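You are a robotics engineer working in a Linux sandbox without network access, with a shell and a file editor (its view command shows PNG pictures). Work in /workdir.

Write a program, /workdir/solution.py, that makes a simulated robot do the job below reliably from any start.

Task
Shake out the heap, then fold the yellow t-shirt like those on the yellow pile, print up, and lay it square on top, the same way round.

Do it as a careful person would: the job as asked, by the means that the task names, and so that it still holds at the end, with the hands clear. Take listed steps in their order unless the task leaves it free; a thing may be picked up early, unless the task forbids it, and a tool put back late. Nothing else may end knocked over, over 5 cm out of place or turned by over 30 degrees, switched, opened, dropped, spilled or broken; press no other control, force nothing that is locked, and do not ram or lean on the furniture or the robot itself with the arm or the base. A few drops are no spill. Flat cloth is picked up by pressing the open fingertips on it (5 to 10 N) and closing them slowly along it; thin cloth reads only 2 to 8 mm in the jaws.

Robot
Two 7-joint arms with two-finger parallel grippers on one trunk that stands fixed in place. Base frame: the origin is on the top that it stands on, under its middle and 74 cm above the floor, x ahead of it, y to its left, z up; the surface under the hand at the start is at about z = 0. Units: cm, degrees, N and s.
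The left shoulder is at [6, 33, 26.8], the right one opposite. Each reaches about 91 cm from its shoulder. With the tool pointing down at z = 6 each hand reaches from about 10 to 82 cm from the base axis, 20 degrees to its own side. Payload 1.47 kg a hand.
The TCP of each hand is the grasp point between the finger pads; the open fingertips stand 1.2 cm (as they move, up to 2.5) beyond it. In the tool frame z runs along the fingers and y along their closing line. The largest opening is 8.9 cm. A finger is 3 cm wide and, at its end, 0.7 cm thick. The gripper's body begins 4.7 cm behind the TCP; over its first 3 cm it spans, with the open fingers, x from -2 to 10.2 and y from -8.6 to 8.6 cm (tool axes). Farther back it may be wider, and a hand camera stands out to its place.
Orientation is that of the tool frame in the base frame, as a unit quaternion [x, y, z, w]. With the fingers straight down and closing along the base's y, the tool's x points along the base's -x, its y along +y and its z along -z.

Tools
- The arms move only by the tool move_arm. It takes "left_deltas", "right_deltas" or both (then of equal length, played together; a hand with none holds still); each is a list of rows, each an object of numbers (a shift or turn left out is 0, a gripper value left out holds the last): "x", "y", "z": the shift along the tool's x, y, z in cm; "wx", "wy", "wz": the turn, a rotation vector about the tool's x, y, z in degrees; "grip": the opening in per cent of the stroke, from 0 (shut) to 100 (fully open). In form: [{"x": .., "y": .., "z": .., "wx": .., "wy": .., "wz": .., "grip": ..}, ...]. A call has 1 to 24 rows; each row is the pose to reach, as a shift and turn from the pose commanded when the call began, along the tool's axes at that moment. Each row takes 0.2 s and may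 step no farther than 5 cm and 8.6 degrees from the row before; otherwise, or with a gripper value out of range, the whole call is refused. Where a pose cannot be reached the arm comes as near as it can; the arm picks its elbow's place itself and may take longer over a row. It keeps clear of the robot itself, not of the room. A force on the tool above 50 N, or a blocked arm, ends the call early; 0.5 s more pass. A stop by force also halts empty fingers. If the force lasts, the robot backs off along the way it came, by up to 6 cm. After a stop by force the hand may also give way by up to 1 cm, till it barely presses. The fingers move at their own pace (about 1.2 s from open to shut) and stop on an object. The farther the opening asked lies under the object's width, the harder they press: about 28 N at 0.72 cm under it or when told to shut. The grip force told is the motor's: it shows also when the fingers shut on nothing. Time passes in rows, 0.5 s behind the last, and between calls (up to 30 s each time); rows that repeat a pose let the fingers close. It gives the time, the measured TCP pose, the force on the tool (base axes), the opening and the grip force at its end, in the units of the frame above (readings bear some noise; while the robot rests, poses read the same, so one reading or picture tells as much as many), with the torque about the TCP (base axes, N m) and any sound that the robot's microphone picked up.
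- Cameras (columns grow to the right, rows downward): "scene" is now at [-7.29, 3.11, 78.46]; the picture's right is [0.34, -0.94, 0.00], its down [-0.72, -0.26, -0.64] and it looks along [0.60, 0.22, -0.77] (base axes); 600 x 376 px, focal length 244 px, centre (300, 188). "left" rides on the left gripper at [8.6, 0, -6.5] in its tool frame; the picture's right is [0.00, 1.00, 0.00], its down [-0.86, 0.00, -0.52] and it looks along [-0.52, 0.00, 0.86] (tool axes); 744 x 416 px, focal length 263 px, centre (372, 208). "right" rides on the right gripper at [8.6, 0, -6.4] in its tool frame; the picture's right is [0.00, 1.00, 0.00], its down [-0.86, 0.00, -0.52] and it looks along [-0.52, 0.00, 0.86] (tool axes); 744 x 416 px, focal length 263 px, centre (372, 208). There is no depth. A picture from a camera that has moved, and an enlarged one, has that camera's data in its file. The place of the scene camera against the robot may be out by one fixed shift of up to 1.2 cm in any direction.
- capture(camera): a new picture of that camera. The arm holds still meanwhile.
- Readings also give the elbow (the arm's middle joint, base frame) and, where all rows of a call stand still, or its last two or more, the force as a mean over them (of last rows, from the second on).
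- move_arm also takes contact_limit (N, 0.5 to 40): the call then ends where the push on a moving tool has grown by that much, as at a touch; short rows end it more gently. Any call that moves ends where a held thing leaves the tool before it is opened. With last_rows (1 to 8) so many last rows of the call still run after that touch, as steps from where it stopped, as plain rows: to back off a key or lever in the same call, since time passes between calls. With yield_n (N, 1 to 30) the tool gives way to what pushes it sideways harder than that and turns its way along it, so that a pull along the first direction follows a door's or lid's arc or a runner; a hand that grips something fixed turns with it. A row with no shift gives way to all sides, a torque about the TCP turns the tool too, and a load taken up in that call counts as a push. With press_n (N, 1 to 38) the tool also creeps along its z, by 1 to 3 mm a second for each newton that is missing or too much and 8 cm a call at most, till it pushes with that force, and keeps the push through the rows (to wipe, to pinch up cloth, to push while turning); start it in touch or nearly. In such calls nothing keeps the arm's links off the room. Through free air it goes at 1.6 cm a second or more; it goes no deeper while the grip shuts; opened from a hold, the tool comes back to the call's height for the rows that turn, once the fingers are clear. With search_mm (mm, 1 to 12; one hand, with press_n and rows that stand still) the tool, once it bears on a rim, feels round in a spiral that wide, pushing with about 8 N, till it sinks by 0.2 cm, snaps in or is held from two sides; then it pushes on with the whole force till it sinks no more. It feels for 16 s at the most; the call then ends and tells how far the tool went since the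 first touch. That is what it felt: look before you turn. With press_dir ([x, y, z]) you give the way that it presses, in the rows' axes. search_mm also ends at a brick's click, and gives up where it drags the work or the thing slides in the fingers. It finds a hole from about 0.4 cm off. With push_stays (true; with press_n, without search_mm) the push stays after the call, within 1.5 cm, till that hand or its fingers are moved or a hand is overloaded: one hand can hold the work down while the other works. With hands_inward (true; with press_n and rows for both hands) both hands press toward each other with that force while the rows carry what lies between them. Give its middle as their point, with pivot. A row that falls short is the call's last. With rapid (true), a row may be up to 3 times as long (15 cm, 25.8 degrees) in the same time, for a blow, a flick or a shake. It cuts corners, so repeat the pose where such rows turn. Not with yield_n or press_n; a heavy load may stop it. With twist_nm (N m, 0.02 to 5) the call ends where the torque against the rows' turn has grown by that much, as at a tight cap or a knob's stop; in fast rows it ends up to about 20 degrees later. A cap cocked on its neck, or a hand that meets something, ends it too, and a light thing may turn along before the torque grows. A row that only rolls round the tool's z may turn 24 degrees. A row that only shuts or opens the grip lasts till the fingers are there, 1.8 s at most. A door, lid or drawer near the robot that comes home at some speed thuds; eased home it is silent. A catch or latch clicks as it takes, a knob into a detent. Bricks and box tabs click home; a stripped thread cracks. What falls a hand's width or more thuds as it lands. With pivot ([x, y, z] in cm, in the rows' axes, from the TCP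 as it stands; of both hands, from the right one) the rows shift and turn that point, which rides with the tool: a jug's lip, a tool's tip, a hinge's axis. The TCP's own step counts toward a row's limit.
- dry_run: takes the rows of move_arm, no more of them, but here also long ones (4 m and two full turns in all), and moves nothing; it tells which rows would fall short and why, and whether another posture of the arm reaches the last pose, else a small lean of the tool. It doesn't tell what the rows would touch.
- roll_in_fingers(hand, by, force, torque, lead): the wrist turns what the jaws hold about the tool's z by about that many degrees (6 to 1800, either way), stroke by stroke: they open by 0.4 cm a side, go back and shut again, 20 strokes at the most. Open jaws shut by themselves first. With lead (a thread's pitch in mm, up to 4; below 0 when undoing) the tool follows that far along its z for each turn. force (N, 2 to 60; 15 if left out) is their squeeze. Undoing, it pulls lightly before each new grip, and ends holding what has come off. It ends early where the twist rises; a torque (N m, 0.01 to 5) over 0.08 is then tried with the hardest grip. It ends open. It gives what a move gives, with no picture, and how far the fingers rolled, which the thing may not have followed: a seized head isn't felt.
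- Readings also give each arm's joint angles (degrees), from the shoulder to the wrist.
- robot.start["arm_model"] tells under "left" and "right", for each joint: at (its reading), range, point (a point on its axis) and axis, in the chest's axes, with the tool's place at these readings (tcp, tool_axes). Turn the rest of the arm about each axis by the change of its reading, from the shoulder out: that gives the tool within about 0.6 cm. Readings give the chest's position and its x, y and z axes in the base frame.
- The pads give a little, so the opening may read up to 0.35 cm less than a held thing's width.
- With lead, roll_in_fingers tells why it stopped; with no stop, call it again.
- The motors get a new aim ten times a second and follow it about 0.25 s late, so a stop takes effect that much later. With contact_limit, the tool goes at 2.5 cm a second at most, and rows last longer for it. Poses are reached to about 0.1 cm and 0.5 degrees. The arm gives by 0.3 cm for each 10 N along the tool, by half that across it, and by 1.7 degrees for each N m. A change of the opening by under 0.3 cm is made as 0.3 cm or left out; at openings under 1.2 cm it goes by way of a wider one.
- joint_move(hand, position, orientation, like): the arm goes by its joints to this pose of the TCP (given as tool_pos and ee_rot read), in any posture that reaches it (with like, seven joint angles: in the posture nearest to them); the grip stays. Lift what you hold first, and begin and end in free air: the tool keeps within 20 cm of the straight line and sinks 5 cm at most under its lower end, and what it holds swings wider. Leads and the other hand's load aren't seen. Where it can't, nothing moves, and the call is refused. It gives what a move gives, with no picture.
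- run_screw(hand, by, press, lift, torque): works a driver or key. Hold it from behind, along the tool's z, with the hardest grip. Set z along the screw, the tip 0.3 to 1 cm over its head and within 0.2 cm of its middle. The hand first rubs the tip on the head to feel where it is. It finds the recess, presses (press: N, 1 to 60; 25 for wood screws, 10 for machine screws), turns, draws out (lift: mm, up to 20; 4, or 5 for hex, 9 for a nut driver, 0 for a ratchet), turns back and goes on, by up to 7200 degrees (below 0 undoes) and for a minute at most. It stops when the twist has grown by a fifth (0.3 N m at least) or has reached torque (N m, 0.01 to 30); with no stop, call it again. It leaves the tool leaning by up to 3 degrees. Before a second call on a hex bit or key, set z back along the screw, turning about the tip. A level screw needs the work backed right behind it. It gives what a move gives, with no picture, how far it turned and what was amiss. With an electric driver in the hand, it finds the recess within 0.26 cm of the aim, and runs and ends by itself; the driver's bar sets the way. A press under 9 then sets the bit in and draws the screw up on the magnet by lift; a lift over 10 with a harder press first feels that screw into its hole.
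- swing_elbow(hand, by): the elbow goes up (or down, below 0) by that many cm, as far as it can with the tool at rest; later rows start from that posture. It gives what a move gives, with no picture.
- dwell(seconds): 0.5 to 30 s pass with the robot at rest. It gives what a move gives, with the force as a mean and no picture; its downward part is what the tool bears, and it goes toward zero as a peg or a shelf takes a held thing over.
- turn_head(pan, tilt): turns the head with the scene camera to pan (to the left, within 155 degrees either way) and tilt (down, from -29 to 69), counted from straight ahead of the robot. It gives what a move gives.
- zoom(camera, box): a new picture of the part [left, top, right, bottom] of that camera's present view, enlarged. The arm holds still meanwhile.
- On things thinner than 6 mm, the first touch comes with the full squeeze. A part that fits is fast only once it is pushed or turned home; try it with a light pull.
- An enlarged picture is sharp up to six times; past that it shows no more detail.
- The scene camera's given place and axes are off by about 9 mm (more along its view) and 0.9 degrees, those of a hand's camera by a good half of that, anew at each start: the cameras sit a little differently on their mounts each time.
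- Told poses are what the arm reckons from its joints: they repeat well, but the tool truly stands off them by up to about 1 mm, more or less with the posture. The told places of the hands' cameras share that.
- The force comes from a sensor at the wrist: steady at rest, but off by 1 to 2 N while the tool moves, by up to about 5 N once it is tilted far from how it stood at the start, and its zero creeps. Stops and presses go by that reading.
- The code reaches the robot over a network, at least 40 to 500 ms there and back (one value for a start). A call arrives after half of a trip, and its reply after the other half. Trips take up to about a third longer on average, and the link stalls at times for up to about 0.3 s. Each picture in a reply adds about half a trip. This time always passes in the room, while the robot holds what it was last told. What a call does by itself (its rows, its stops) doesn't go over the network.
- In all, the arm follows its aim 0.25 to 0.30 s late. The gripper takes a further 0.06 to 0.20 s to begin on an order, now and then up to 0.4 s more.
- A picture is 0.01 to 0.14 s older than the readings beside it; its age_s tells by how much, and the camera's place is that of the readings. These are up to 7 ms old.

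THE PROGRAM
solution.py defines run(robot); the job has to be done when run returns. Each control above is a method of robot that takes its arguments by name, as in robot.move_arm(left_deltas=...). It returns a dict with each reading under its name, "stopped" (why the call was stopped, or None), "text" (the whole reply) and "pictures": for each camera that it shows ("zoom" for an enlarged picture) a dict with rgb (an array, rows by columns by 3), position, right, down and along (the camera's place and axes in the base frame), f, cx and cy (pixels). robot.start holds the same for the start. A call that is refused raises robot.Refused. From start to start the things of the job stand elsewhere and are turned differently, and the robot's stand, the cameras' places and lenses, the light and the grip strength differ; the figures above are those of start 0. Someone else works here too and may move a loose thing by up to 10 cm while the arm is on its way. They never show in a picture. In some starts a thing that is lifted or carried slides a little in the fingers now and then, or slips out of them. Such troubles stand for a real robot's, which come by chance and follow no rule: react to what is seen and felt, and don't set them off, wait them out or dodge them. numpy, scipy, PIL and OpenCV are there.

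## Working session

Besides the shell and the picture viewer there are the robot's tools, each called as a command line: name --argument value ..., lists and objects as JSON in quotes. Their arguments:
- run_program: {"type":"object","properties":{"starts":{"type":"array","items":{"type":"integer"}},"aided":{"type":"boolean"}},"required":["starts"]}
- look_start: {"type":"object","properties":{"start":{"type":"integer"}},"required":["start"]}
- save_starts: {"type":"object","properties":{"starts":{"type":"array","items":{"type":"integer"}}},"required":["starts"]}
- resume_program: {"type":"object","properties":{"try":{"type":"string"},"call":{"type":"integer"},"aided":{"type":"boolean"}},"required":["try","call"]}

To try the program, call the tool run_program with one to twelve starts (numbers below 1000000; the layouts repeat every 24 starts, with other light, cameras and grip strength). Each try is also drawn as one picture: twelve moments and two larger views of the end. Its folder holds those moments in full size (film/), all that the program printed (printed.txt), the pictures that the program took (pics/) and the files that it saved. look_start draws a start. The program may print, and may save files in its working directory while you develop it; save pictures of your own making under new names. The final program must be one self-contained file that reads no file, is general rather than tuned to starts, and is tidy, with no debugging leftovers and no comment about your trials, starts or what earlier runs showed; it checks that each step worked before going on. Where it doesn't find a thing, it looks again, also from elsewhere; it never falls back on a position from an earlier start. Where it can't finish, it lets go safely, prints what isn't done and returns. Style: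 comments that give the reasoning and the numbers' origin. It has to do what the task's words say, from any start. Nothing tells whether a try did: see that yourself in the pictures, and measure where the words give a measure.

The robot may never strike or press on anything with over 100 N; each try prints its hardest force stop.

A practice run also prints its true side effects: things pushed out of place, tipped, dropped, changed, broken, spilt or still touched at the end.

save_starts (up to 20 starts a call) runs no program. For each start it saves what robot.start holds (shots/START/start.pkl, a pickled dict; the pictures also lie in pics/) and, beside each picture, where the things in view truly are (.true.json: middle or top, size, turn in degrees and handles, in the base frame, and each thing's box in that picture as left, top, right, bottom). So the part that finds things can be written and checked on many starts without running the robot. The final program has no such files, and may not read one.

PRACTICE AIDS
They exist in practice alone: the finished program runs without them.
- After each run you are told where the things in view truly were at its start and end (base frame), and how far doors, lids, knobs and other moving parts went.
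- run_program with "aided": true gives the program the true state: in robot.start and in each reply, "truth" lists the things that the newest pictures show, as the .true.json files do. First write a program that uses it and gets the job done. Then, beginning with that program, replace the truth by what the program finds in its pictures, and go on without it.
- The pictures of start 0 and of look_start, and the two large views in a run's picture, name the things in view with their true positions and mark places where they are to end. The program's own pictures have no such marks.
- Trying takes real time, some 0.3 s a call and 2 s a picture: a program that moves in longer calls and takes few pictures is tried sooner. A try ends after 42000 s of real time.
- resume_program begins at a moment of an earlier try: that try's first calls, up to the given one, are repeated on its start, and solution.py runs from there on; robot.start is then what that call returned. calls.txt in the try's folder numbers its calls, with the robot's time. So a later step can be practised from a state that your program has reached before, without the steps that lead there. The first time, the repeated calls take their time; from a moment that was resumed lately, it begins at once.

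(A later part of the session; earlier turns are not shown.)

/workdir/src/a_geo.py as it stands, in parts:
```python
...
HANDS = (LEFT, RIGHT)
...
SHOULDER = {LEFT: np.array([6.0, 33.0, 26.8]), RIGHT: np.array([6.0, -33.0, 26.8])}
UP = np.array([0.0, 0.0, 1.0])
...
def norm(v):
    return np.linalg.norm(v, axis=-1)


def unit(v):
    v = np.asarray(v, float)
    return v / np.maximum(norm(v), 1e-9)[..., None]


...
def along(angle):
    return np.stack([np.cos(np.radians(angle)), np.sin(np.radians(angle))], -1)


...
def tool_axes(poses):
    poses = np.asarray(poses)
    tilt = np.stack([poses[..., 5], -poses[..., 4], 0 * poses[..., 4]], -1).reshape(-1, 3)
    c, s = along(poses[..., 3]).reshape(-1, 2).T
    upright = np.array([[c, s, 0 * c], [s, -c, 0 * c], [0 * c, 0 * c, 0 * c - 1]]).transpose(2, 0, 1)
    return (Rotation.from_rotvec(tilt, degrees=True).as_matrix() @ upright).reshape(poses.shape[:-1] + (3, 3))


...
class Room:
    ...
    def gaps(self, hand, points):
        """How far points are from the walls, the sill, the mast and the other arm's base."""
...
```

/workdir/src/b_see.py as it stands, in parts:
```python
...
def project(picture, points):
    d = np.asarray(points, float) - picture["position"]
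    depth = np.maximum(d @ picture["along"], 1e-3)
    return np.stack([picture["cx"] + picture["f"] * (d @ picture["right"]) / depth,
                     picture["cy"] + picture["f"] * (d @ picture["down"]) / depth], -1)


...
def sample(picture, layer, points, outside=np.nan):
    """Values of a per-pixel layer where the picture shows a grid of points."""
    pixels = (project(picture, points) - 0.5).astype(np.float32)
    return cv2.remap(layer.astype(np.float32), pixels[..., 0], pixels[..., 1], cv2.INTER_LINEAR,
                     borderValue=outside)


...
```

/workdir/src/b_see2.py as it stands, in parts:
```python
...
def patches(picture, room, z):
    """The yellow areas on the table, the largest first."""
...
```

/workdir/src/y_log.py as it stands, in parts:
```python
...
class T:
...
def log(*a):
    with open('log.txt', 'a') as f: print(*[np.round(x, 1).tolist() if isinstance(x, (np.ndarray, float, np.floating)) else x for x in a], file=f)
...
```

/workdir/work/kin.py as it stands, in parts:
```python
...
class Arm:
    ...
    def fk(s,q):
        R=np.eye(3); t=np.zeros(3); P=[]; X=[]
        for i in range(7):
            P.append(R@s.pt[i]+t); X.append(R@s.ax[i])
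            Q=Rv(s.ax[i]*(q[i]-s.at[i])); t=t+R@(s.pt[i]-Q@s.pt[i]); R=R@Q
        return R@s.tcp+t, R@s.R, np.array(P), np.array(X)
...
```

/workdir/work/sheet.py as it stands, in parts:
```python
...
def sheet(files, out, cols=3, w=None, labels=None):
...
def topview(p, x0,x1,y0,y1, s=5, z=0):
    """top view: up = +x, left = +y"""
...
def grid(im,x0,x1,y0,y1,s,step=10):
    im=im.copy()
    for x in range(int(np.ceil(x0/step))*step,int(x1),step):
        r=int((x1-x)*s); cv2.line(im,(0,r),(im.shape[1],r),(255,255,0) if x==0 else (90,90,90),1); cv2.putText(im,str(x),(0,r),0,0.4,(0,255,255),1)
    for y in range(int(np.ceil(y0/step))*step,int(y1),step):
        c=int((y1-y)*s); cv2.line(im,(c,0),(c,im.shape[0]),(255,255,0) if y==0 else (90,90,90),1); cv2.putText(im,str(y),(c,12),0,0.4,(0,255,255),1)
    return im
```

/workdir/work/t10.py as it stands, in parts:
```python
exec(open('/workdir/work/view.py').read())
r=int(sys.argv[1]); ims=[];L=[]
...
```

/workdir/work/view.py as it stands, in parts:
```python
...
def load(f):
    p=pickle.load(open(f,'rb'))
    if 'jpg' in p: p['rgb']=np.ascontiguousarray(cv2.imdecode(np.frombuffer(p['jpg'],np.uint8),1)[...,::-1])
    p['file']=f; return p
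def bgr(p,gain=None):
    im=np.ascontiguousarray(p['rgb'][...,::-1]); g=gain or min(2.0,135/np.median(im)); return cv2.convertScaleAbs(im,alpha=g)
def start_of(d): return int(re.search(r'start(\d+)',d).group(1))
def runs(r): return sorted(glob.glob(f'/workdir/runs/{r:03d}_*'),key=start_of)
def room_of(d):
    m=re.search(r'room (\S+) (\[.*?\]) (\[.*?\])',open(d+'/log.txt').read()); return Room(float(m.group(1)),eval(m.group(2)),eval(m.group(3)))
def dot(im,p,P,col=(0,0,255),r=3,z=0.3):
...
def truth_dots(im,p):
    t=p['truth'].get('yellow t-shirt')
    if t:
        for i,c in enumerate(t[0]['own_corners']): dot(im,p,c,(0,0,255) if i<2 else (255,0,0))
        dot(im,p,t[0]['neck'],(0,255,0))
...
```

View /workdir/work/a.png

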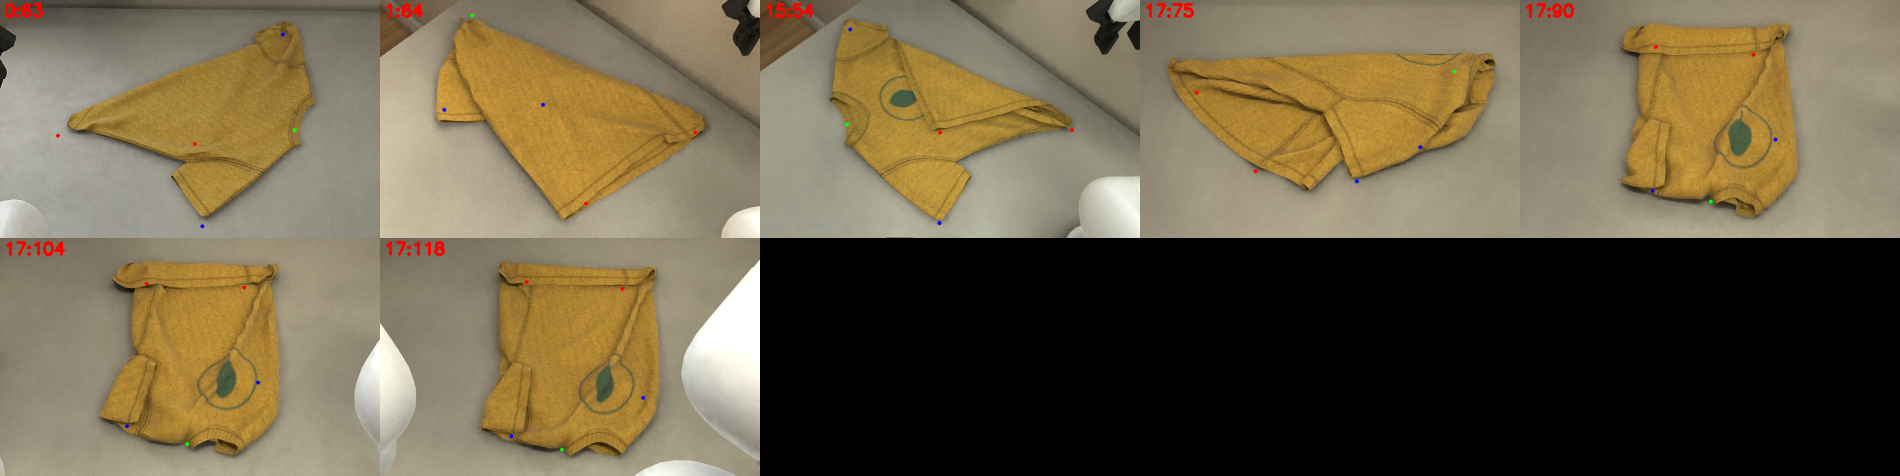

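```bash
cd /workdir; grep -h "pile truth" runs/010_*/log.txt | grep -o "'size': \[[^]]*\]" | sort | uniq -c; which gcc cc g++ clang; python3 -c "import numba" 2>&1; 
cat > work/t11.py <<'E'
exec(open('/workdir/work/view.py').read())
ims=[]
for s,c in ((0,83),(15,54),(1,84)):
    d=f'runs/010_start{s}'
    k=re.search(r'\[%d\] pic (\d+)'%c,open(d+'/log.txt').read()).group(1)
    p=load(glob.glob(d+f'/p{int(k):03d}*')[0]); pa=patches(p,room_of(d),0.4)[0]
    cx,cy=np.round(pa.centre); im,_=topview(p,cx-30,cx+30,cy-32,cy+32,10,0.4); im=cv2.convertScaleAbs(im,alpha=1.5)
    im=grid(im,cx-30,cx+30,cy-32,cy+32,10)
    t=p['truth']['yellow t-shirt'][0]; print(s,t)
    for P in t['own_corners']+[t['neck']]: cv2.circle(im,(int((cy+32-P[1])*10),int((cx+30-P[0])*10)),4,(0,0,255),-1)
    ims.append(im)
sheet(ims,'work/a.png',3)
E
python3 work/t11.py; grep -n -B6 -A6 STOPPED runs/010_start8/log.txt | cut -c1-330
```

```text
     24 'size': [18.9, 22.9, 2.1]
Traceback (most recent call last):
  File "<string>", line 1, in <module>
    import numba
ModuleNotFoundError: No module named 'numba'
0 {'name': 'yellow t-shirt', 'centre': [46.7, 5.5, 0.5], 'corners': [[42.5, 33.0, 0.2], [23.7, 6.2, 0.2], [47.4, -14.4, 0.3], [69.2, -9.7, 0.2]], 'top_z': 2.1, 'own_corners': [[41.4, 33.2, 0.2], [39.7, 7.5, 0.2], [67.4, -10.4, 0.4], [24.3, 5.1, 0.1]], 'lies_open': 0.71, 'neck': [42.8, -11.4, 0.2]}
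15 {'name': 'yellow t-shirt', 'centre': [36.3, -5.2, 0.6], 'corners': [[57.6, 11.8, 0.5], [36.2, 14.6, 0.2], [12.5, -7.1, 0.5], [32.2, -32.8, 1.6]], 'top_z': 2.1, 'own_corners': [[30.1, -32.0, 1.6], [29.7, -6.7, 1.4], [56.0, 12.4, 0.3], [12.7, -6.0, 0.6]], 'lies_open': 0.7, 'neck': [32.1, 11.4, 0.2]}
1 {'name': 'yellow t-shirt', 'centre': [39.9, -6.1, 0.8], 'corners': [[56.9, 9.3, 1.3], [34.7, 12.4, 1.0], [19.5, -10.6, 0.2], [34.1, -33.5, 0.5]], 'top_z': 2.6, 'own_corners': [[30.9, -30.0, 0.5], [19.5, -10.6, 0.2], [36.0, 12.4, 0.1], [36.8, -4.8, 0.1]], 'lies_open': 0.62, 'neck': [56.6, 8.1, 0.2]}
43-[25 t=38.8 r=582] move  L 16 [40.0, 33.9, 12.0, -123.7, 0.3, 0.2] w 0.2 F [0.0, 0.0, 0.0] el [-0.1, -0.1, -0.1] j [-2, -16, 1, 152, 0, 43, -125] 
44->> look
45-[26] pic 11 scene TRUE [[40.3, 29.3, 0.2], [38.2, 24.0, 0.2], [29.5, -3.3, 0.4], [39.9, 3.0, 0.1]] [41.8, -2.2, 0.5] 0.4 10.5
46-[27] pic 12 zoom TRUE [[40.3, 29.3, 0.2], [38.2, 24.0, 0.2], [29.5, -3.3, 0.4], [39.9, 3.0, 0.1]] [41.8, -2.2, 0.5] 0.4 10.5
47-   need 3.0
48->> take
49:[28 t=42.0 r=665] move {'rapid': True} R 9 [35.7, -16.2, 20.6, 111.1, 5.1, 0.3] w 4.0 F [0.2, 0.1, 0.3] el [10.2, -12.7, -4.3] j [86, -42, -48, 146, -37, 66, -50] STOPPED stopped in row 7 (right hand): the arm was blocked; the commanded pose is now the measured one
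50-<< TROUBLE take a move was stopped: stopped in row 7 (right hand): the arm was blocked; the commanded pose is now the measured one
51-<< TROUBLE shake_out a move was stopped: stopped in row 7 (right hand): the arm was blocked; the commanded pose is now the measured one
52->> recover
53-[29 t=45.0 r=700] move  L 7 [40.0, 33.8, 20.9, -123.7, -0.1, 0.2] w 4.0 F [0.0, 0.2, 0.1] el [0.0, -0.1, -0.0] j [-2, -24, 0, 144, 0, 61, -125] 
54-[30 t=47.9 r=708] move {'rapid': True} L 6 [29.0, 33.0, 32.0, 0.0, 0.1, 0.2] w 4.0 F [0.0, 0.0, -0.1] el [2.2, -12.2, -1.6] j [-31, -54, 18, 141, 14, 92, -19] R 6 [28.7, -29.1, 32.0, 10.1, -0.0, 0.1] w 4.0 F [0.0, -0.2, -0.5] el [5.6, -13.8, -2.4] j [47, -55, -22, 140, -18, 93, 23] 
55->> lookwhich: no gcc in (/usr/local/sbin:/usr/local/bin:/usr/sbin:/usr/bin:/sbin:/bin)
which: no cc in (/usr/local/sbin:/usr/local/bin:/usr/sbin:/usr/bin:/sbin:/bin)
which: no g++ in (/usr/local/sbin:/usr/local/bin:/usr/sbin:/usr/bin:/sbin:/bin)
which: no clang in (/usr/local/sbin:/usr/local/bin:/usr/sbin:/usr/bin:/sbin:/bin)
```

View /workdir/work/a.png

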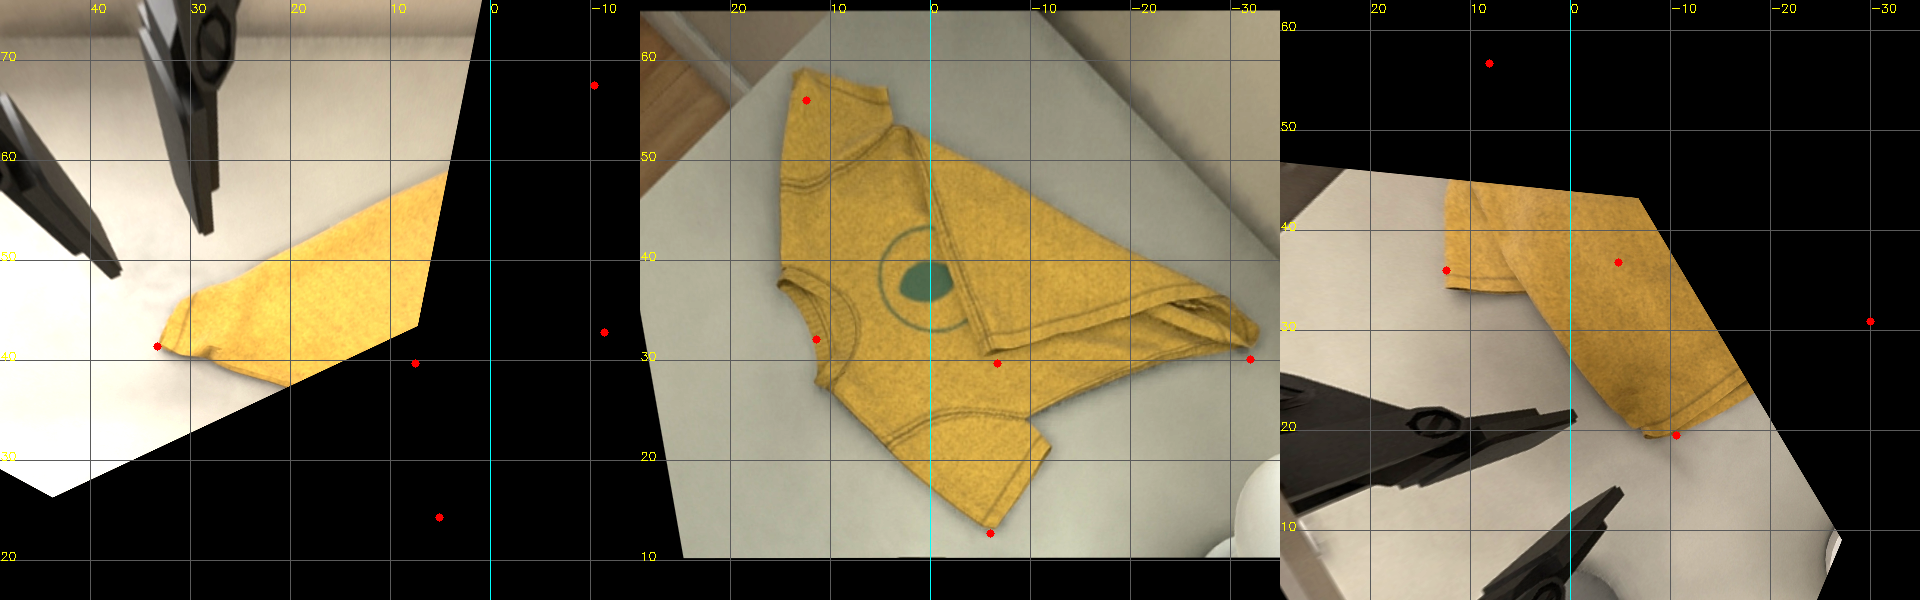

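```bash
cd /workdir
ls runs/010_start8 | head -20; head -c 1500 runs/010_start8/calls.txt; echo; cat work/kin.py; grep room runs/010_start8/log.txt
```

```text
calls.txt
film
film.png
log.txt
p001_survey_left.pkl
p002_survey_right.pkl
p003_survey_scene.pkl
p004_survey_scene.pkl
p005_survey_scene.pkl
p006_survey-meas-look_right.pkl
p007_lay_flat-look_scene.pkl
p008_lay_flat-look_zoom.pkl
p009_shake_out-look_left.pkl
p010_shake_out-take_left.pkl
p011_shake_out-look_scene.pkl
p012_shake_out-look_zoom.pkl
p013_lay_flat-look_scene.pkl
p014_lay_flat-look_zoom.pkl
p015_shake_out-look_left.pkl
p016_shake_out-take_left.pkl
1 0.2 s dry_run
2 2.9 s move_arm
3 3.1 s capture
4 3.3 s capture
5 6.0 s turn_head
6 6.2 s capture
7 8.1 s turn_head
8 8.3 s capture
9 10.1 s turn_head
10 10.3 s capture
11 13.8 s move_arm
12 13.9 s capture
13 18.7 s move_arm
14 18.9 s capture
15 19.1 s zoom
16 20.8 s move_arm
17 20.9 s capture
18 23.0 s move_arm
19 23.2 s capture
20 24.6 s move_arm
21 26.9 s move_arm
22 29.0 s move_arm
23 31.8 s move_arm
24 34.0 s move_arm
25 38.8 s move_arm
26 38.9 s capture
27 39.1 s zoom
28 42.0 s move_arm
29 45.0 s move_arm
30 47.9 s move_arm
31 48.0 s capture
32 48.3 s zoom
33 49.8 s move_arm
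34 50.0 s capture
35 51.6 s move_arm
36 51.8 s capture
37 53.2 s move_arm
38 55.5 s move_arm
39 57.8 s move_arm
40 60.5 s move_arm
41 62.9 s move_arm
42 67.9 s move_arm
43 68.1 s capture
44 68.3 s zoom
45 70.0 s move_arm
46 70.1 s capture
47 72.5 s move_arm
48 73.8 s move_arm
49 74.0 s capture
50 74.2 s zoom
51 76.0 s move_arm
52 76.1 s capture
53 78.0 s move_arm
54 78.2 s capture
55 79.6 s move_arm
56 81.4 s move_arm
57 83.5 s move_arm
58 85.6 s move_arm
59 85.8 s capture
60 86.0 s zoom
61 87.8 s move_arm
62 88.0 s capture
63 90.7 s move_arm
64 90.8 s capture
65 92.3 s move_arm
66 94.0 s move_arm
67 94.2 s capture

import numpy as np, pickle
from scipy.spatial.transform import Rotation as Rot
def Rv(v): return Rot.from_rotvec(v, degrees=True).as_matrix()
class Arm:
    def __init__(s, m, chest):
        s.at=np.array(m['at']); s.rng=np.array(m['range']); s.pt=np.array(m['point'])+chest
        s.ax=np.array(m['axis']); s.ax/=np.linalg.norm(s.ax,axis=1)[:,None]
        s.tcp=np.array(m['tcp'])+chest; s.R=Rot.from_matrix(np.array(m['tool_axes']).T).as_matrix()
    def fk(s,q):
        R=np.eye(3); t=np.zeros(3); P=[]; X=[]
        for i in range(7):
            P.append(R@s.pt[i]+t); X.append(R@s.ax[i])
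            Q=Rv(s.ax[i]*(q[i]-s.at[i])); t=t+R@(s.pt[i]-Q@s.pt[i]); R=R@Q
        return R@s.tcp+t, R@s.R, np.array(P), np.array(X)
if __name__=='__main__':
    np.set_printoptions(precision=2,suppress=True)
    d=pickle.load(open('shots/0/start.pkl','rb'))
    for h in ('left','right'):
        a=Arm(d['arm_model'][h],np.array(d['chest position']))
        for q in ([0,0,0,0,0,0,0],[0,0,0,90,0,90,0]):
            p,R,P,X=a.fk(q); print(h,q,p,'\n',R.T,'\n',np.c_[P,X])
    a=Arm(d['arm_model']['left'],np.array(d['chest position']))
    print(a.fk([-18.1, 5.8, 11.3, 148.3, -2.3, 26.0, 175.3])[:2])
room -44.5 [-25.0, -57.0] [55.0, 63.0]
```

```bash
cd /workdir; cat > work/ik.py <<'E'
import pickle, numpy as np
from scipy.spatial.transform import Rotation as Rot
from kin import Arm
_d=pickle.load(open('/workdir/shots/0/start.pkl','rb'))
ARM={h:Arm(_d['arm_model'][h],np.array(_d['chest position'])) for h in('left','right')}
def step(h,q,p,R,W=None,its=3,null=None):
    a=ARM[h]; q=np.array(q,float); W=np.ones(7) if W is None else W
    for _ in range(its):
        t,Q,P,X=a.fk(q); J=np.r_[np.cross(X,t-P).T/100,X.T]
        e=np.r_[(p-t)/100,Rot.from_matrix(R@Q.T).as_rotvec()]
        Js=J*W; q+=np.degrees(W*(Js.T@np.linalg.solve(Js@Js.T+1e-6*np.eye(6),e)))
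    if null is not None:
        n=np.linalg.svd(J)[2][-1]; q+=n*(n@null(q))
    return q
E
cat > work/t12.py <<'E'
exec(open('/workdir/work/view.py').read())
from ik import *
data=[]
for d in runs(10):
    last={}; prev=''
    for l in open(d+'/log.txt'):
        if l.startswith('>>'): prev=l.split()[1]
        for m in re.findall(r'([LR]) (\d+) (\[[^\]]*\]) w \S+ F \[[^\]]*\] el \[[^\]]*\] j (\[[^\]]*\])',l):
            h={'L':'left','R':'right'}[m[0]]; P=np.array(eval(m[2])); q=np.array(eval(m[3]),float)
            if h in last and norm(last[h][0][:3]-P[:3])>6: data.append((start_of(d),l.split()[0],prev,h,*last[h],P,q,int(m[1])))
            last[h]=P,q
pickle.dump(data,open('/tmp/moves.pkl','wb'))
import random; random.seed(1)
for s,c,prev,h,P0,q0,P1,q1,n in random.sample(data,34)+[x for x in data if x[0]==8 and x[1]=='[28']:
    q=q0.copy()
    for t in np.linspace(0,1,16)[1:]:
        P=P0+t*(P1-P0); q=step(h,q,P[:3],tool_axes(P),its=2)
    print(s,c,prev[:6],h[0],n,q0.astype(int),'->',q1.astype(int),'model',np.round(q).astype(int)[[0,2,4]])
E
python3 work/t12.py
```

```text
4 [24 trail r 3 [ 21 -10  27  69   8  79 -21] -> [ 31  10  39  71 -10  56 -12] model [ 31  39 -10]
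1 [35 trail r 16 [61 15  6 62 -2 58 -8] -> [ 30 -27 -17 161 -11  46  -1] model [ 28 -15 -10]
13 [22 trail l 7 [-16   7  12 151  20  16 118] -> [  3 -19  20  67  24 106 126] model [ 3 20 24]
3 [42 recove r 7 [ 50   6  13 149  -3  26 -67] -> [ 50  -9  14 146   3  43 -72] model [50 13  3]
22 [35 take l 3 [-22 -25  19 143  10  61 -64] -> [-32 -54  19 140  15  92 -20] model [-32  19  15]
18 [65 take r 2 [-18 -23   9 143   4  60  -7] -> [-13 -50   8 141   6  89  -8] model [-13   8   6]
18 [101 take r 3 [ 20 -40  46 160  23  73 -26] -> [ 17 -24  58 166  27  52 -21] model [16 59 28]
17 [81 spread l 6 [  1  19  17 131 -11  31 -39] -> [ -4 -23  28  90  12 111   4] model [ 0 26 11]
8 [51 look_d l 4 [-33 -54  19 141  16  92 -21] -> [-27   8  62 104  -6  73  -4] model [-33  69  -9]
1 [79 recove l 7 [ 35  19  34 135 -21  30  28] -> [ 29   4  42 134  -4  42  16] model [29 42 -4]
22 [20 take l 3 [ -4  -3  19 112   1  71  -5] -> [ -4  18  20 114  -8  49 -51] model [-5 20 -8]
0 [60 spread r 7 [ -1  51  32  81 -30  56 113] -> [ -1  44  33  78 -25  66 111] model [ -2  35 -26]
17 [91 take r 4 [-40 -56  23 140  19  94 -25] -> [-36  24  61 120 -27  51   4] model [-37  63 -28]
18 [36 trail r 3 [ 7 -9 28 64  8 89 13] -> [20  9 42 65 -9 73 22] model [ 20  42 -10]
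0 [16 look_d l 3 [ -7 -50   4 141   3  89  -4] -> [-6  9 11 98 -2 73  6] model [-6 12 -2]
18 [57 trail r 16 [ 20  10  42  65 -10  73   1] -> [-16 -14   8 151   3  43  -6] model [-21  13   5]
13 [42 take l 3 [  6 -17  40 150  15  45  98] -> [  0   0  43 155   1  24 106] model [ 0 43  1]
12 [33 recove l 5 [ -13  -33   -8  150   -5   63 -118] -> [-34 -55  20 140  16  92 -22] model [-33  19  16]
3 [11 look_d r 11 [  8 -50   1 141   1  89  -1] -> [ 84 -73  50 105  59 122 -55] model [41 13 91]
15 [64 take l 5 [ 31 -54 -18 141 -15  91  19] -> [ 45  25 -26 106  13  53 -30] model [ 47 -28  14]
0 [61 spread r 5 [ -1  44  33  78 -25  66 111] -> [-18 -52  10 142   8  89 -12] model [-21  12  10]
0 [54 spread l 6 [  0  -6  29 164   9  21  24] -> [ -4 -36  15  99  10 115  39] model [-4 15 10]
0 [59 spread l 13 [  1 -71  27 121  31 124  56] -> [-33   2  33 153  -3  25  30] model [-37  37  -3]
22 [116 take l 4 [-37 -55  22 140  18  93 -24] -> [-39  14  69 129 -18  47  -4] model [-43  74 -24]
0 [30 take l 3 [ 22  -8  -8 145  -2  42 -49] -> [ 22   5  -8 148   2  27 -52] model [22 -8  2]
17 [85 spread l 4 [ -2 -24  25  90  10 112   3] -> [  8 -68  24 124  26 119  10] model [10 24 25]
8 [65 take l 3 [ -32  -22   35  154   18   45 -157] -> [ -37   -4   38  159    6   25 -150] model [-39  40   7]
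18 [16 look_d l 4 [ -6 -50   3 141   3  89  -3] -> [ 3  9 19 98 -3 73  2] model [ 2 20 -3]
22 [89 recove r 5 [-24 -16  62 144  20  46  72] -> [ -9 -50   5 141   4  89  -6] model [-9  5  4]
12 [22 trail l 6 [  12    6   16  150   -3   24 -119] -> [  18  -18   14   70    8   99 -127] model [16 15  9]
18 [44 recove r 7 [-18 -15  10 152   4  43  15] -> [-17 -24   8 143   4  60  14] model [-18   9   4]
12 [40 take l 3 [-30 -35  37 162   9  65 -42] -> [-36 -18  45 167   4  44 -33] model [-37  46   5]
17 [28 take r 4 [  0 -49   1 141   0  89   0] -> [ -3  -4  52 139   3  44  68] model [-4 53  3]
12 [36 look_d l 2 [-34 -55  20 140  16  92 -22] -> [-32 -32  36 132  19  76 -25] model [-32  36  19]
8 [28 take r 9 [ 50 -56 -23 140 -18  94  25] -> [ 86 -42 -48 146 -37  66 -50] model [ 88 -50 -39]
```

```bash
cd /workdir; cat > work/t13.py <<'E'
exec(open('/workdir/work/view.py').read())
from ik import *
np.set_printoptions(precision=1,suppress=True)
room=room_of('runs/010_start8')
t,R,P,X=ARM['right'].fk([86,-42,-48,146,-37,66,-50]); print(t); print(np.c_[P,X*10,room.gaps('right',P)])
t,R,P,X=ARM['right'].fk([0,0,0,0,0,0,0]); print(t,R); print(np.c_[P,X*10]); print(ARM['right'].rng)
t,R,P,X=ARM['left'].fk([0,0,0,0,0,0,0]); print(t,R); print(np.c_[P,X*10])
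E
python3 work/t13.py; cat runs/010_start8/printed.txt | head -20; sed -n 8,32p runs/010_start8/log.txt | grep move | cut -c1-330; ls runs/010_start8/film; python3 -c "
import pickle; d=pickle.load(open('shots/0/start.pkl','rb')); print(d['arm_model']['right'])"
```

```text
[ 35.5 -16.1  20.3]
[[  6.  -33.   26.8   0.    0.   10.   28.3]
 [  6.  -33.   26.8 -10.    0.7   0.   28.3]
 [  4.6 -52.6  48.6  -0.5  -6.7   7.4  15.5]
 [  8.7 -50.2  50.9  -6.3   6.    5.   14.3]
 [ 29.7 -22.8  44.5   4.7   8.   -3.7  18.5]
 [ 29.7 -22.8  44.5  -8.7   4.8  -0.8  18.5]
 [ 34.2 -16.1  35.2   0.9   0.  -10.   20. ]]
[ -4.1 -33.  115. ] [[-1. -0.  0.]
 [ 0. -1. -0.]
 [ 0. -0.  1.]]
[[  6.  -33.   26.8   0.    0.   10. ]
 [  6.  -33.   26.8  -0.   10.    0. ]
 [  6.  -33.   56.1   0.   -0.   10. ]
 [ 11.3 -33.   56.1  -0.   10.    0. ]
 [  3.5 -33.   90.4  -0.   -0.   10. ]
 [  3.5 -33.   90.4   0.   10.    0. ]
 [ -4.1 -33.  100.1   0.   -0.   10. ]]
[[-175.  175.]
 [-116.  118.]
 [-175.  175.]
 [  -3.  181.]
 [-175.  175.]
 [ -95.  178.]
 [-175.  175.]]
[ -4.1  33.  115. ] [[-1.  0.  0.]
 [-0. -1. -0.]
 [ 0. -0.  1.]]
[[  6.   33.   26.8   0.    0.  -10. ]
 [  6.   33.   26.8   0.   10.    0. ]
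 [  6.   33.   56.1  -0.    0.  -10. ]
 [ 11.3  33.   56.1  -0.   10.    0. ]
 [  3.5  33.   90.4   0.    0.  -10. ]
 [  3.5  33.   90.4  -0.   10.    0. ]
 [ -4.1  33.  100.1  -0.    0.  -10. ]]
trying again: a move was stopped: stopped in row 7 (right hand): the arm was blocked; the commanded pose is now the measured one
trying again: the cloth is not where it was seen
trying again: the left hand holds no cloth
failed: RuntimeError('too many troubles')
[11 t=13.8 r=44] move {'rapid': True} R 9 [-25.7, -37.9, 35.1, 159.6, -0.2, -0.1] w 4.0 F [-0.1, 0.2, 0.1] el [-17.8, -29.0, -19.1] j [81, -80, 40, 118, 52, 126, -33] 
[13 t=18.7 r=60] move {'rapid': True} L 10 [29.0, 33.0, 32.0, -0.1, -0.3, -0.1] w 4.1 F [0.1, 0.2, 0.1] el [0.0, 1.4, -0.1] j [4, -50, -2, 141, -2, 89, 2] R 10 [28.6, -28.9, 32.0, 9.9, -1.0, 0.0] w 4.0 F [0.2, -0.4, 0.0] el [6.1, -14.4, -2.6] j [50, -56, -23, 140, -18, 94, 25] 
[16 t=20.8 r=67] move {'rapid': True} L 4 [55.3, 11.3, 27.7, -19.9, -0.3, 0.2] w 4.1 F [0.2, 0.3, 0.0] el [0.4, 0.9, -0.0] j [14, 12, 12, 94, -3, 75, 6] 
00_0s.png
01_6s.png
02_10s.png
03_25s.png
04_39s.png
05_45s.png
06_53s.png
07_68s.png
08_74s.png
09_86s.png
10_91s.png
11_94s.png
{'at': [42.47, 18.97, 4.69, 85.07, -1.57, 76.08, -132.78], 'range': [[-175.0, 175.0], [-116.0, 118.0], [-175.0, 175.0], [-3.0, 181.0], [-175.0, 175.0], [-95.0, 178.0], [-175.0, 175.0]], 'point': [[6.0, -33.0, 0.0], [6.0, -33.0, 0.0], [13.03, -26.57, 27.71], [16.39, -22.91, 26.01], [40.36, 2.74, 25.26], [40.36, 2.74, 25.26], [45.5, 8.32, 15.55]], 'axis': [[0.0, 0.0, 1.0], [-0.6753, 0.7376, 0.0], [0.2398, 0.2195, 0.9457], [-0.73, 0.6829, 0.0266], [0.6582, 0.713, -0.2415], [-0.7348, 0.6783, -0.0001], [-0.0006, -0.0008, -1.0]], 'slides': [False, False, False, False, False, False, False], 'tcp': [45.49, 8.31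, 0.57], 'tool_axes': [[-1.0, -0.0012, 0.0006], [-0.0012, 1.0, -0.0008], [-0.0006, -0.0008, -1.0]]}
```

```bash
cd /workdir; python3 - <<'E'
exec(open('/workdir/work/view.py').read())
d='runs/010_start8/'
ims=[cv2.imread(d+'film/'+f) for f in ('02_10s.png','04_39s.png','05_45s.png')]+[bgr(load(glob.glob(d+f'p{k:03d}*')[0])) for k in (3,4,11)]
sheet(ims,'work/a.png',3,620)
E
```

```text
(no output)
```

View /workdir/work/a.png

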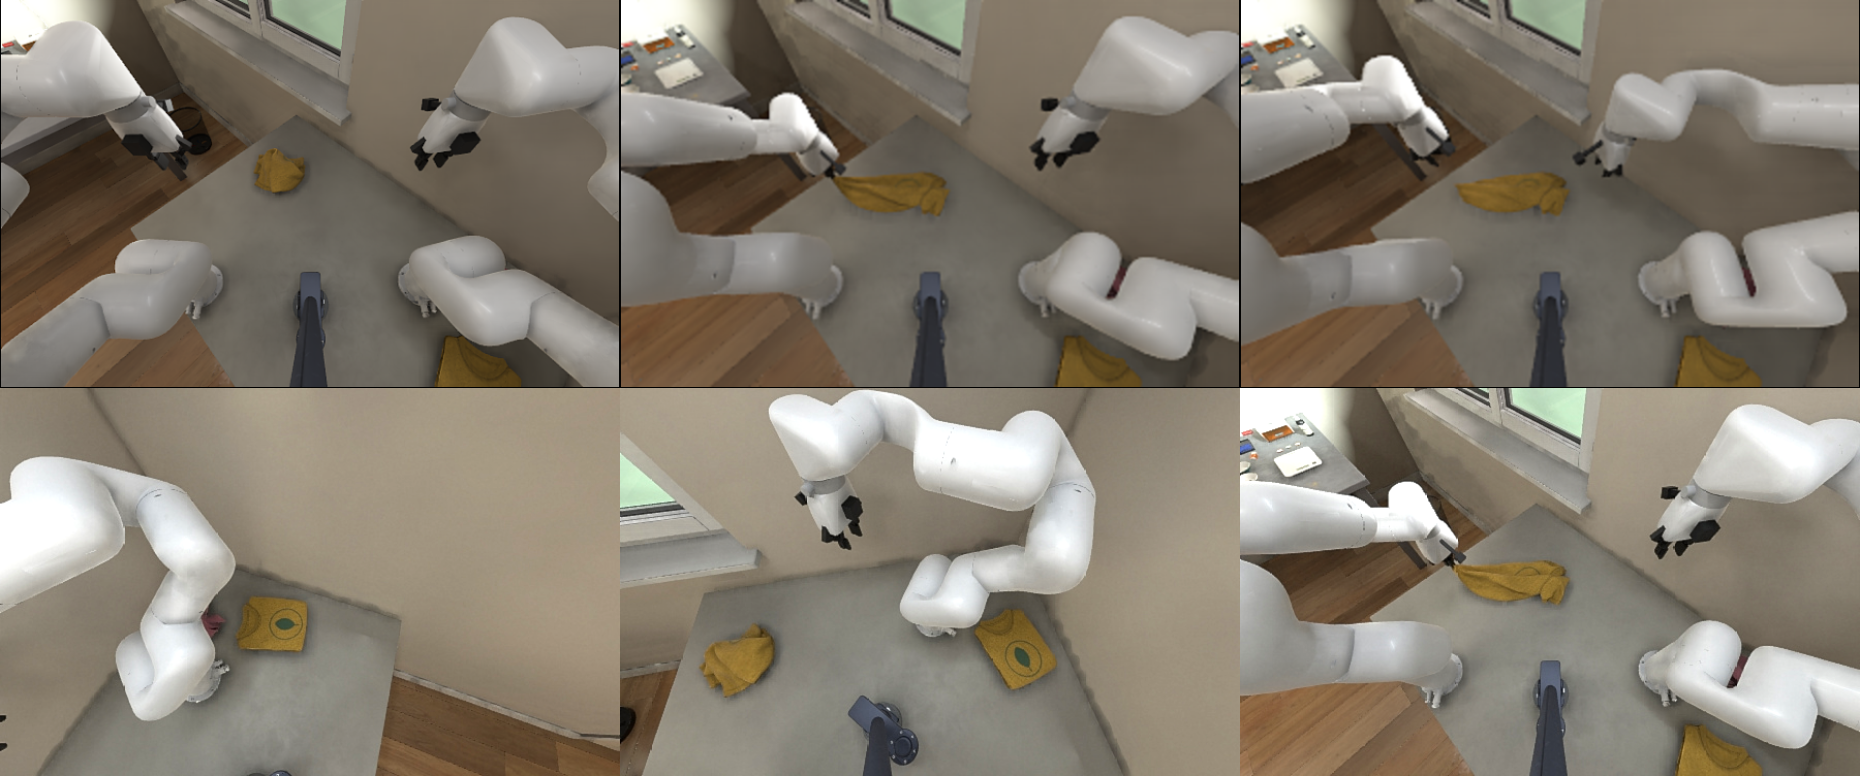

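```bash
cd /workdir; cat > work/t14.py <<'E'
exec(open('/workdir/work/view.py').read())
from ik import *
# link (number of joints before it), zero-posture point relative to shoulder, radius
B=[(1,0,0,-4,6),(2,0,6.5,0,5.5),(2,0,6,9,4.5),(2,0,0,15,5),(3,2,0,23,5),(3,5.3,0,29.3,5.5),(4,5.3,-7.5,29.3,5.2),(4,-1,-5,35,4.8),(4,-2.5,0,42,5),(5,-2.5,0,49,4.5),(5,-2.5,4.5,56,3.2),(5,-2.5,6,63.6,4.2),(6,-2.5,0,63.6,4.8),(6,-10.1,0,65,5.2)]
def frames(h,q):
    a=ARM[h]; _,_,P0,X0=a.fk(np.zeros(7)); R=np.eye(3); t=np.zeros(3); out=[(R,t)]
    for i in range(7):
        Q=Rot.from_rotvec(X0[i]*q[i],degrees=True).as_matrix(); t=t+R@(P0[i]-Q@P0[i]); R=R@Q; out.append((R,t))
    return out
ims=[]
for s,k in ((8,3),(8,4),(8,11),(17,4)):
    p=load(glob.glob(f'runs/010_start{s}/p{k:03d}*')[0]); im=cv2.resize(bgr(p,0.9),None,fx=1.6,fy=1.6)
    for h in HANDS:
        F=frames(h,p['reading'][h+'_joint angles'])
        for n,x,y,z,r in B:
            c=F[n][0]@(SHOULDER[h]+(x,y,z))+F[n][1]; dep=(c-p['position'])@p['along']
            if dep>10:
                d=unit(c-p['position']); e1=unit(np.cross(d,UP)); e2=np.cross(d,e1); A=along(np.arange(0,360,15))
                cv2.polylines(im,[(project(p,c+r*(A[:,:1]*e1+A[:,1:]*e2))*1.6).astype(np.int32)],True,[(0,0,255),(0,160,0),(255,0,0)][n%3],1)
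    ims.append(im)
sheet(ims,'work/a.png',2)
E
python3 work/t14.py
```

```text
(no output)
```

View /workdir/work/a.png

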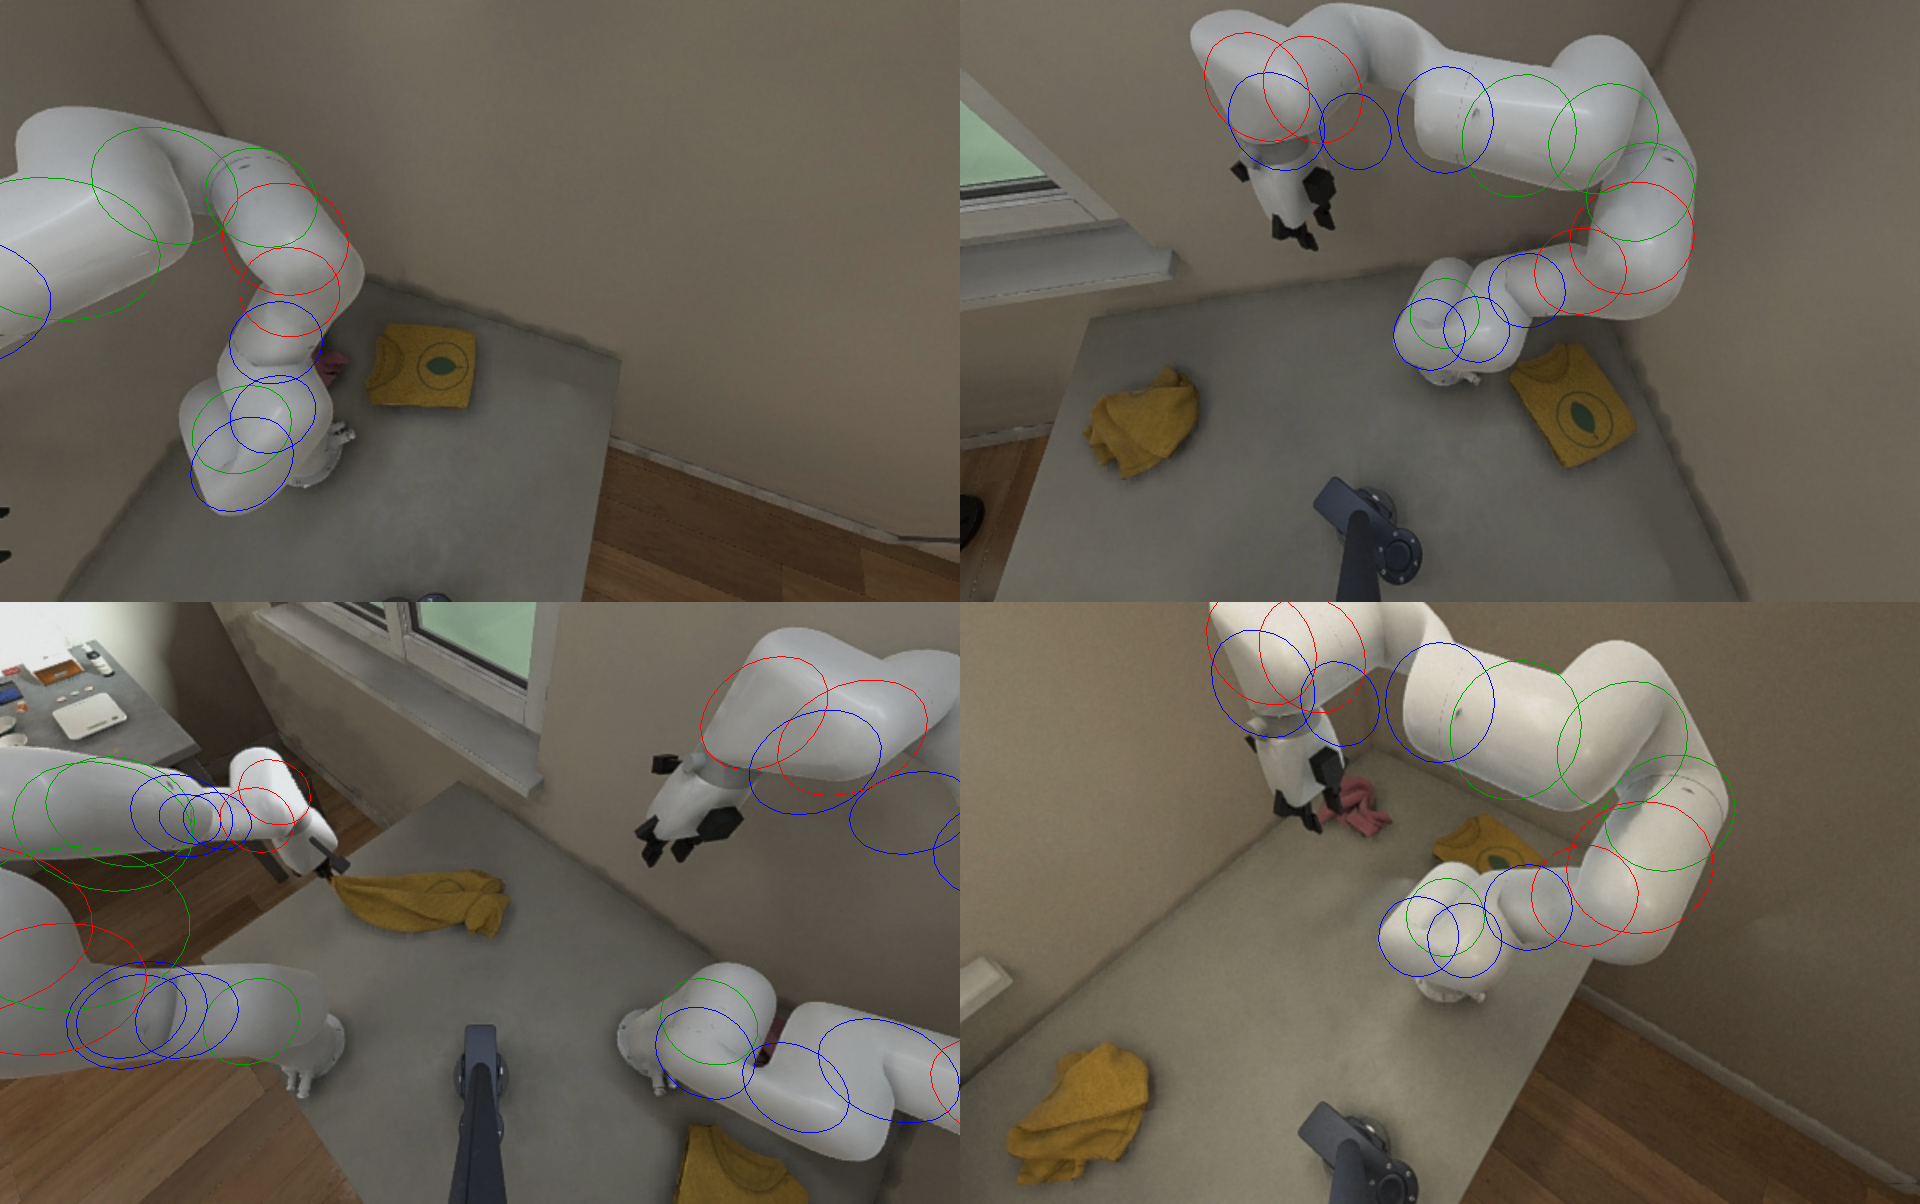

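```bash
cd /workdir; python3 - <<'E'
import re
s=open('work/t14.py').read()
s=re.sub(r'B=\[.*\]\n','B=[(2,0,7,0,6),(2,0,8.5,14,5),(2,0,0,17,5.5),(3,5.3,0,29.3,5.8),(4,5.3,-9,29.3,5.5),(4,-2,-8,31,4.8),(4,-2.5,0,35,5.5),(4,-2.5,0,46,5.2),(5,-2.5,-7,55,3.5),(5,-2.5,-6,63.6,4.5),(6,-2.5,0,63.6,4.8),(6,-10.1,0,60,5.2),(6,-10.1,0,69,5)]\n',s,1)
s=s.replace('((8,3),(8,4),(8,11),(17,4))','((8,3),(8,4),(17,3),(17,4))')
open('work/t14.py','w').write(s)
E
python3 work/t14.py
```

```text
<stdin>:3: DeprecationWarning: 'count' is passed as positional argument
```

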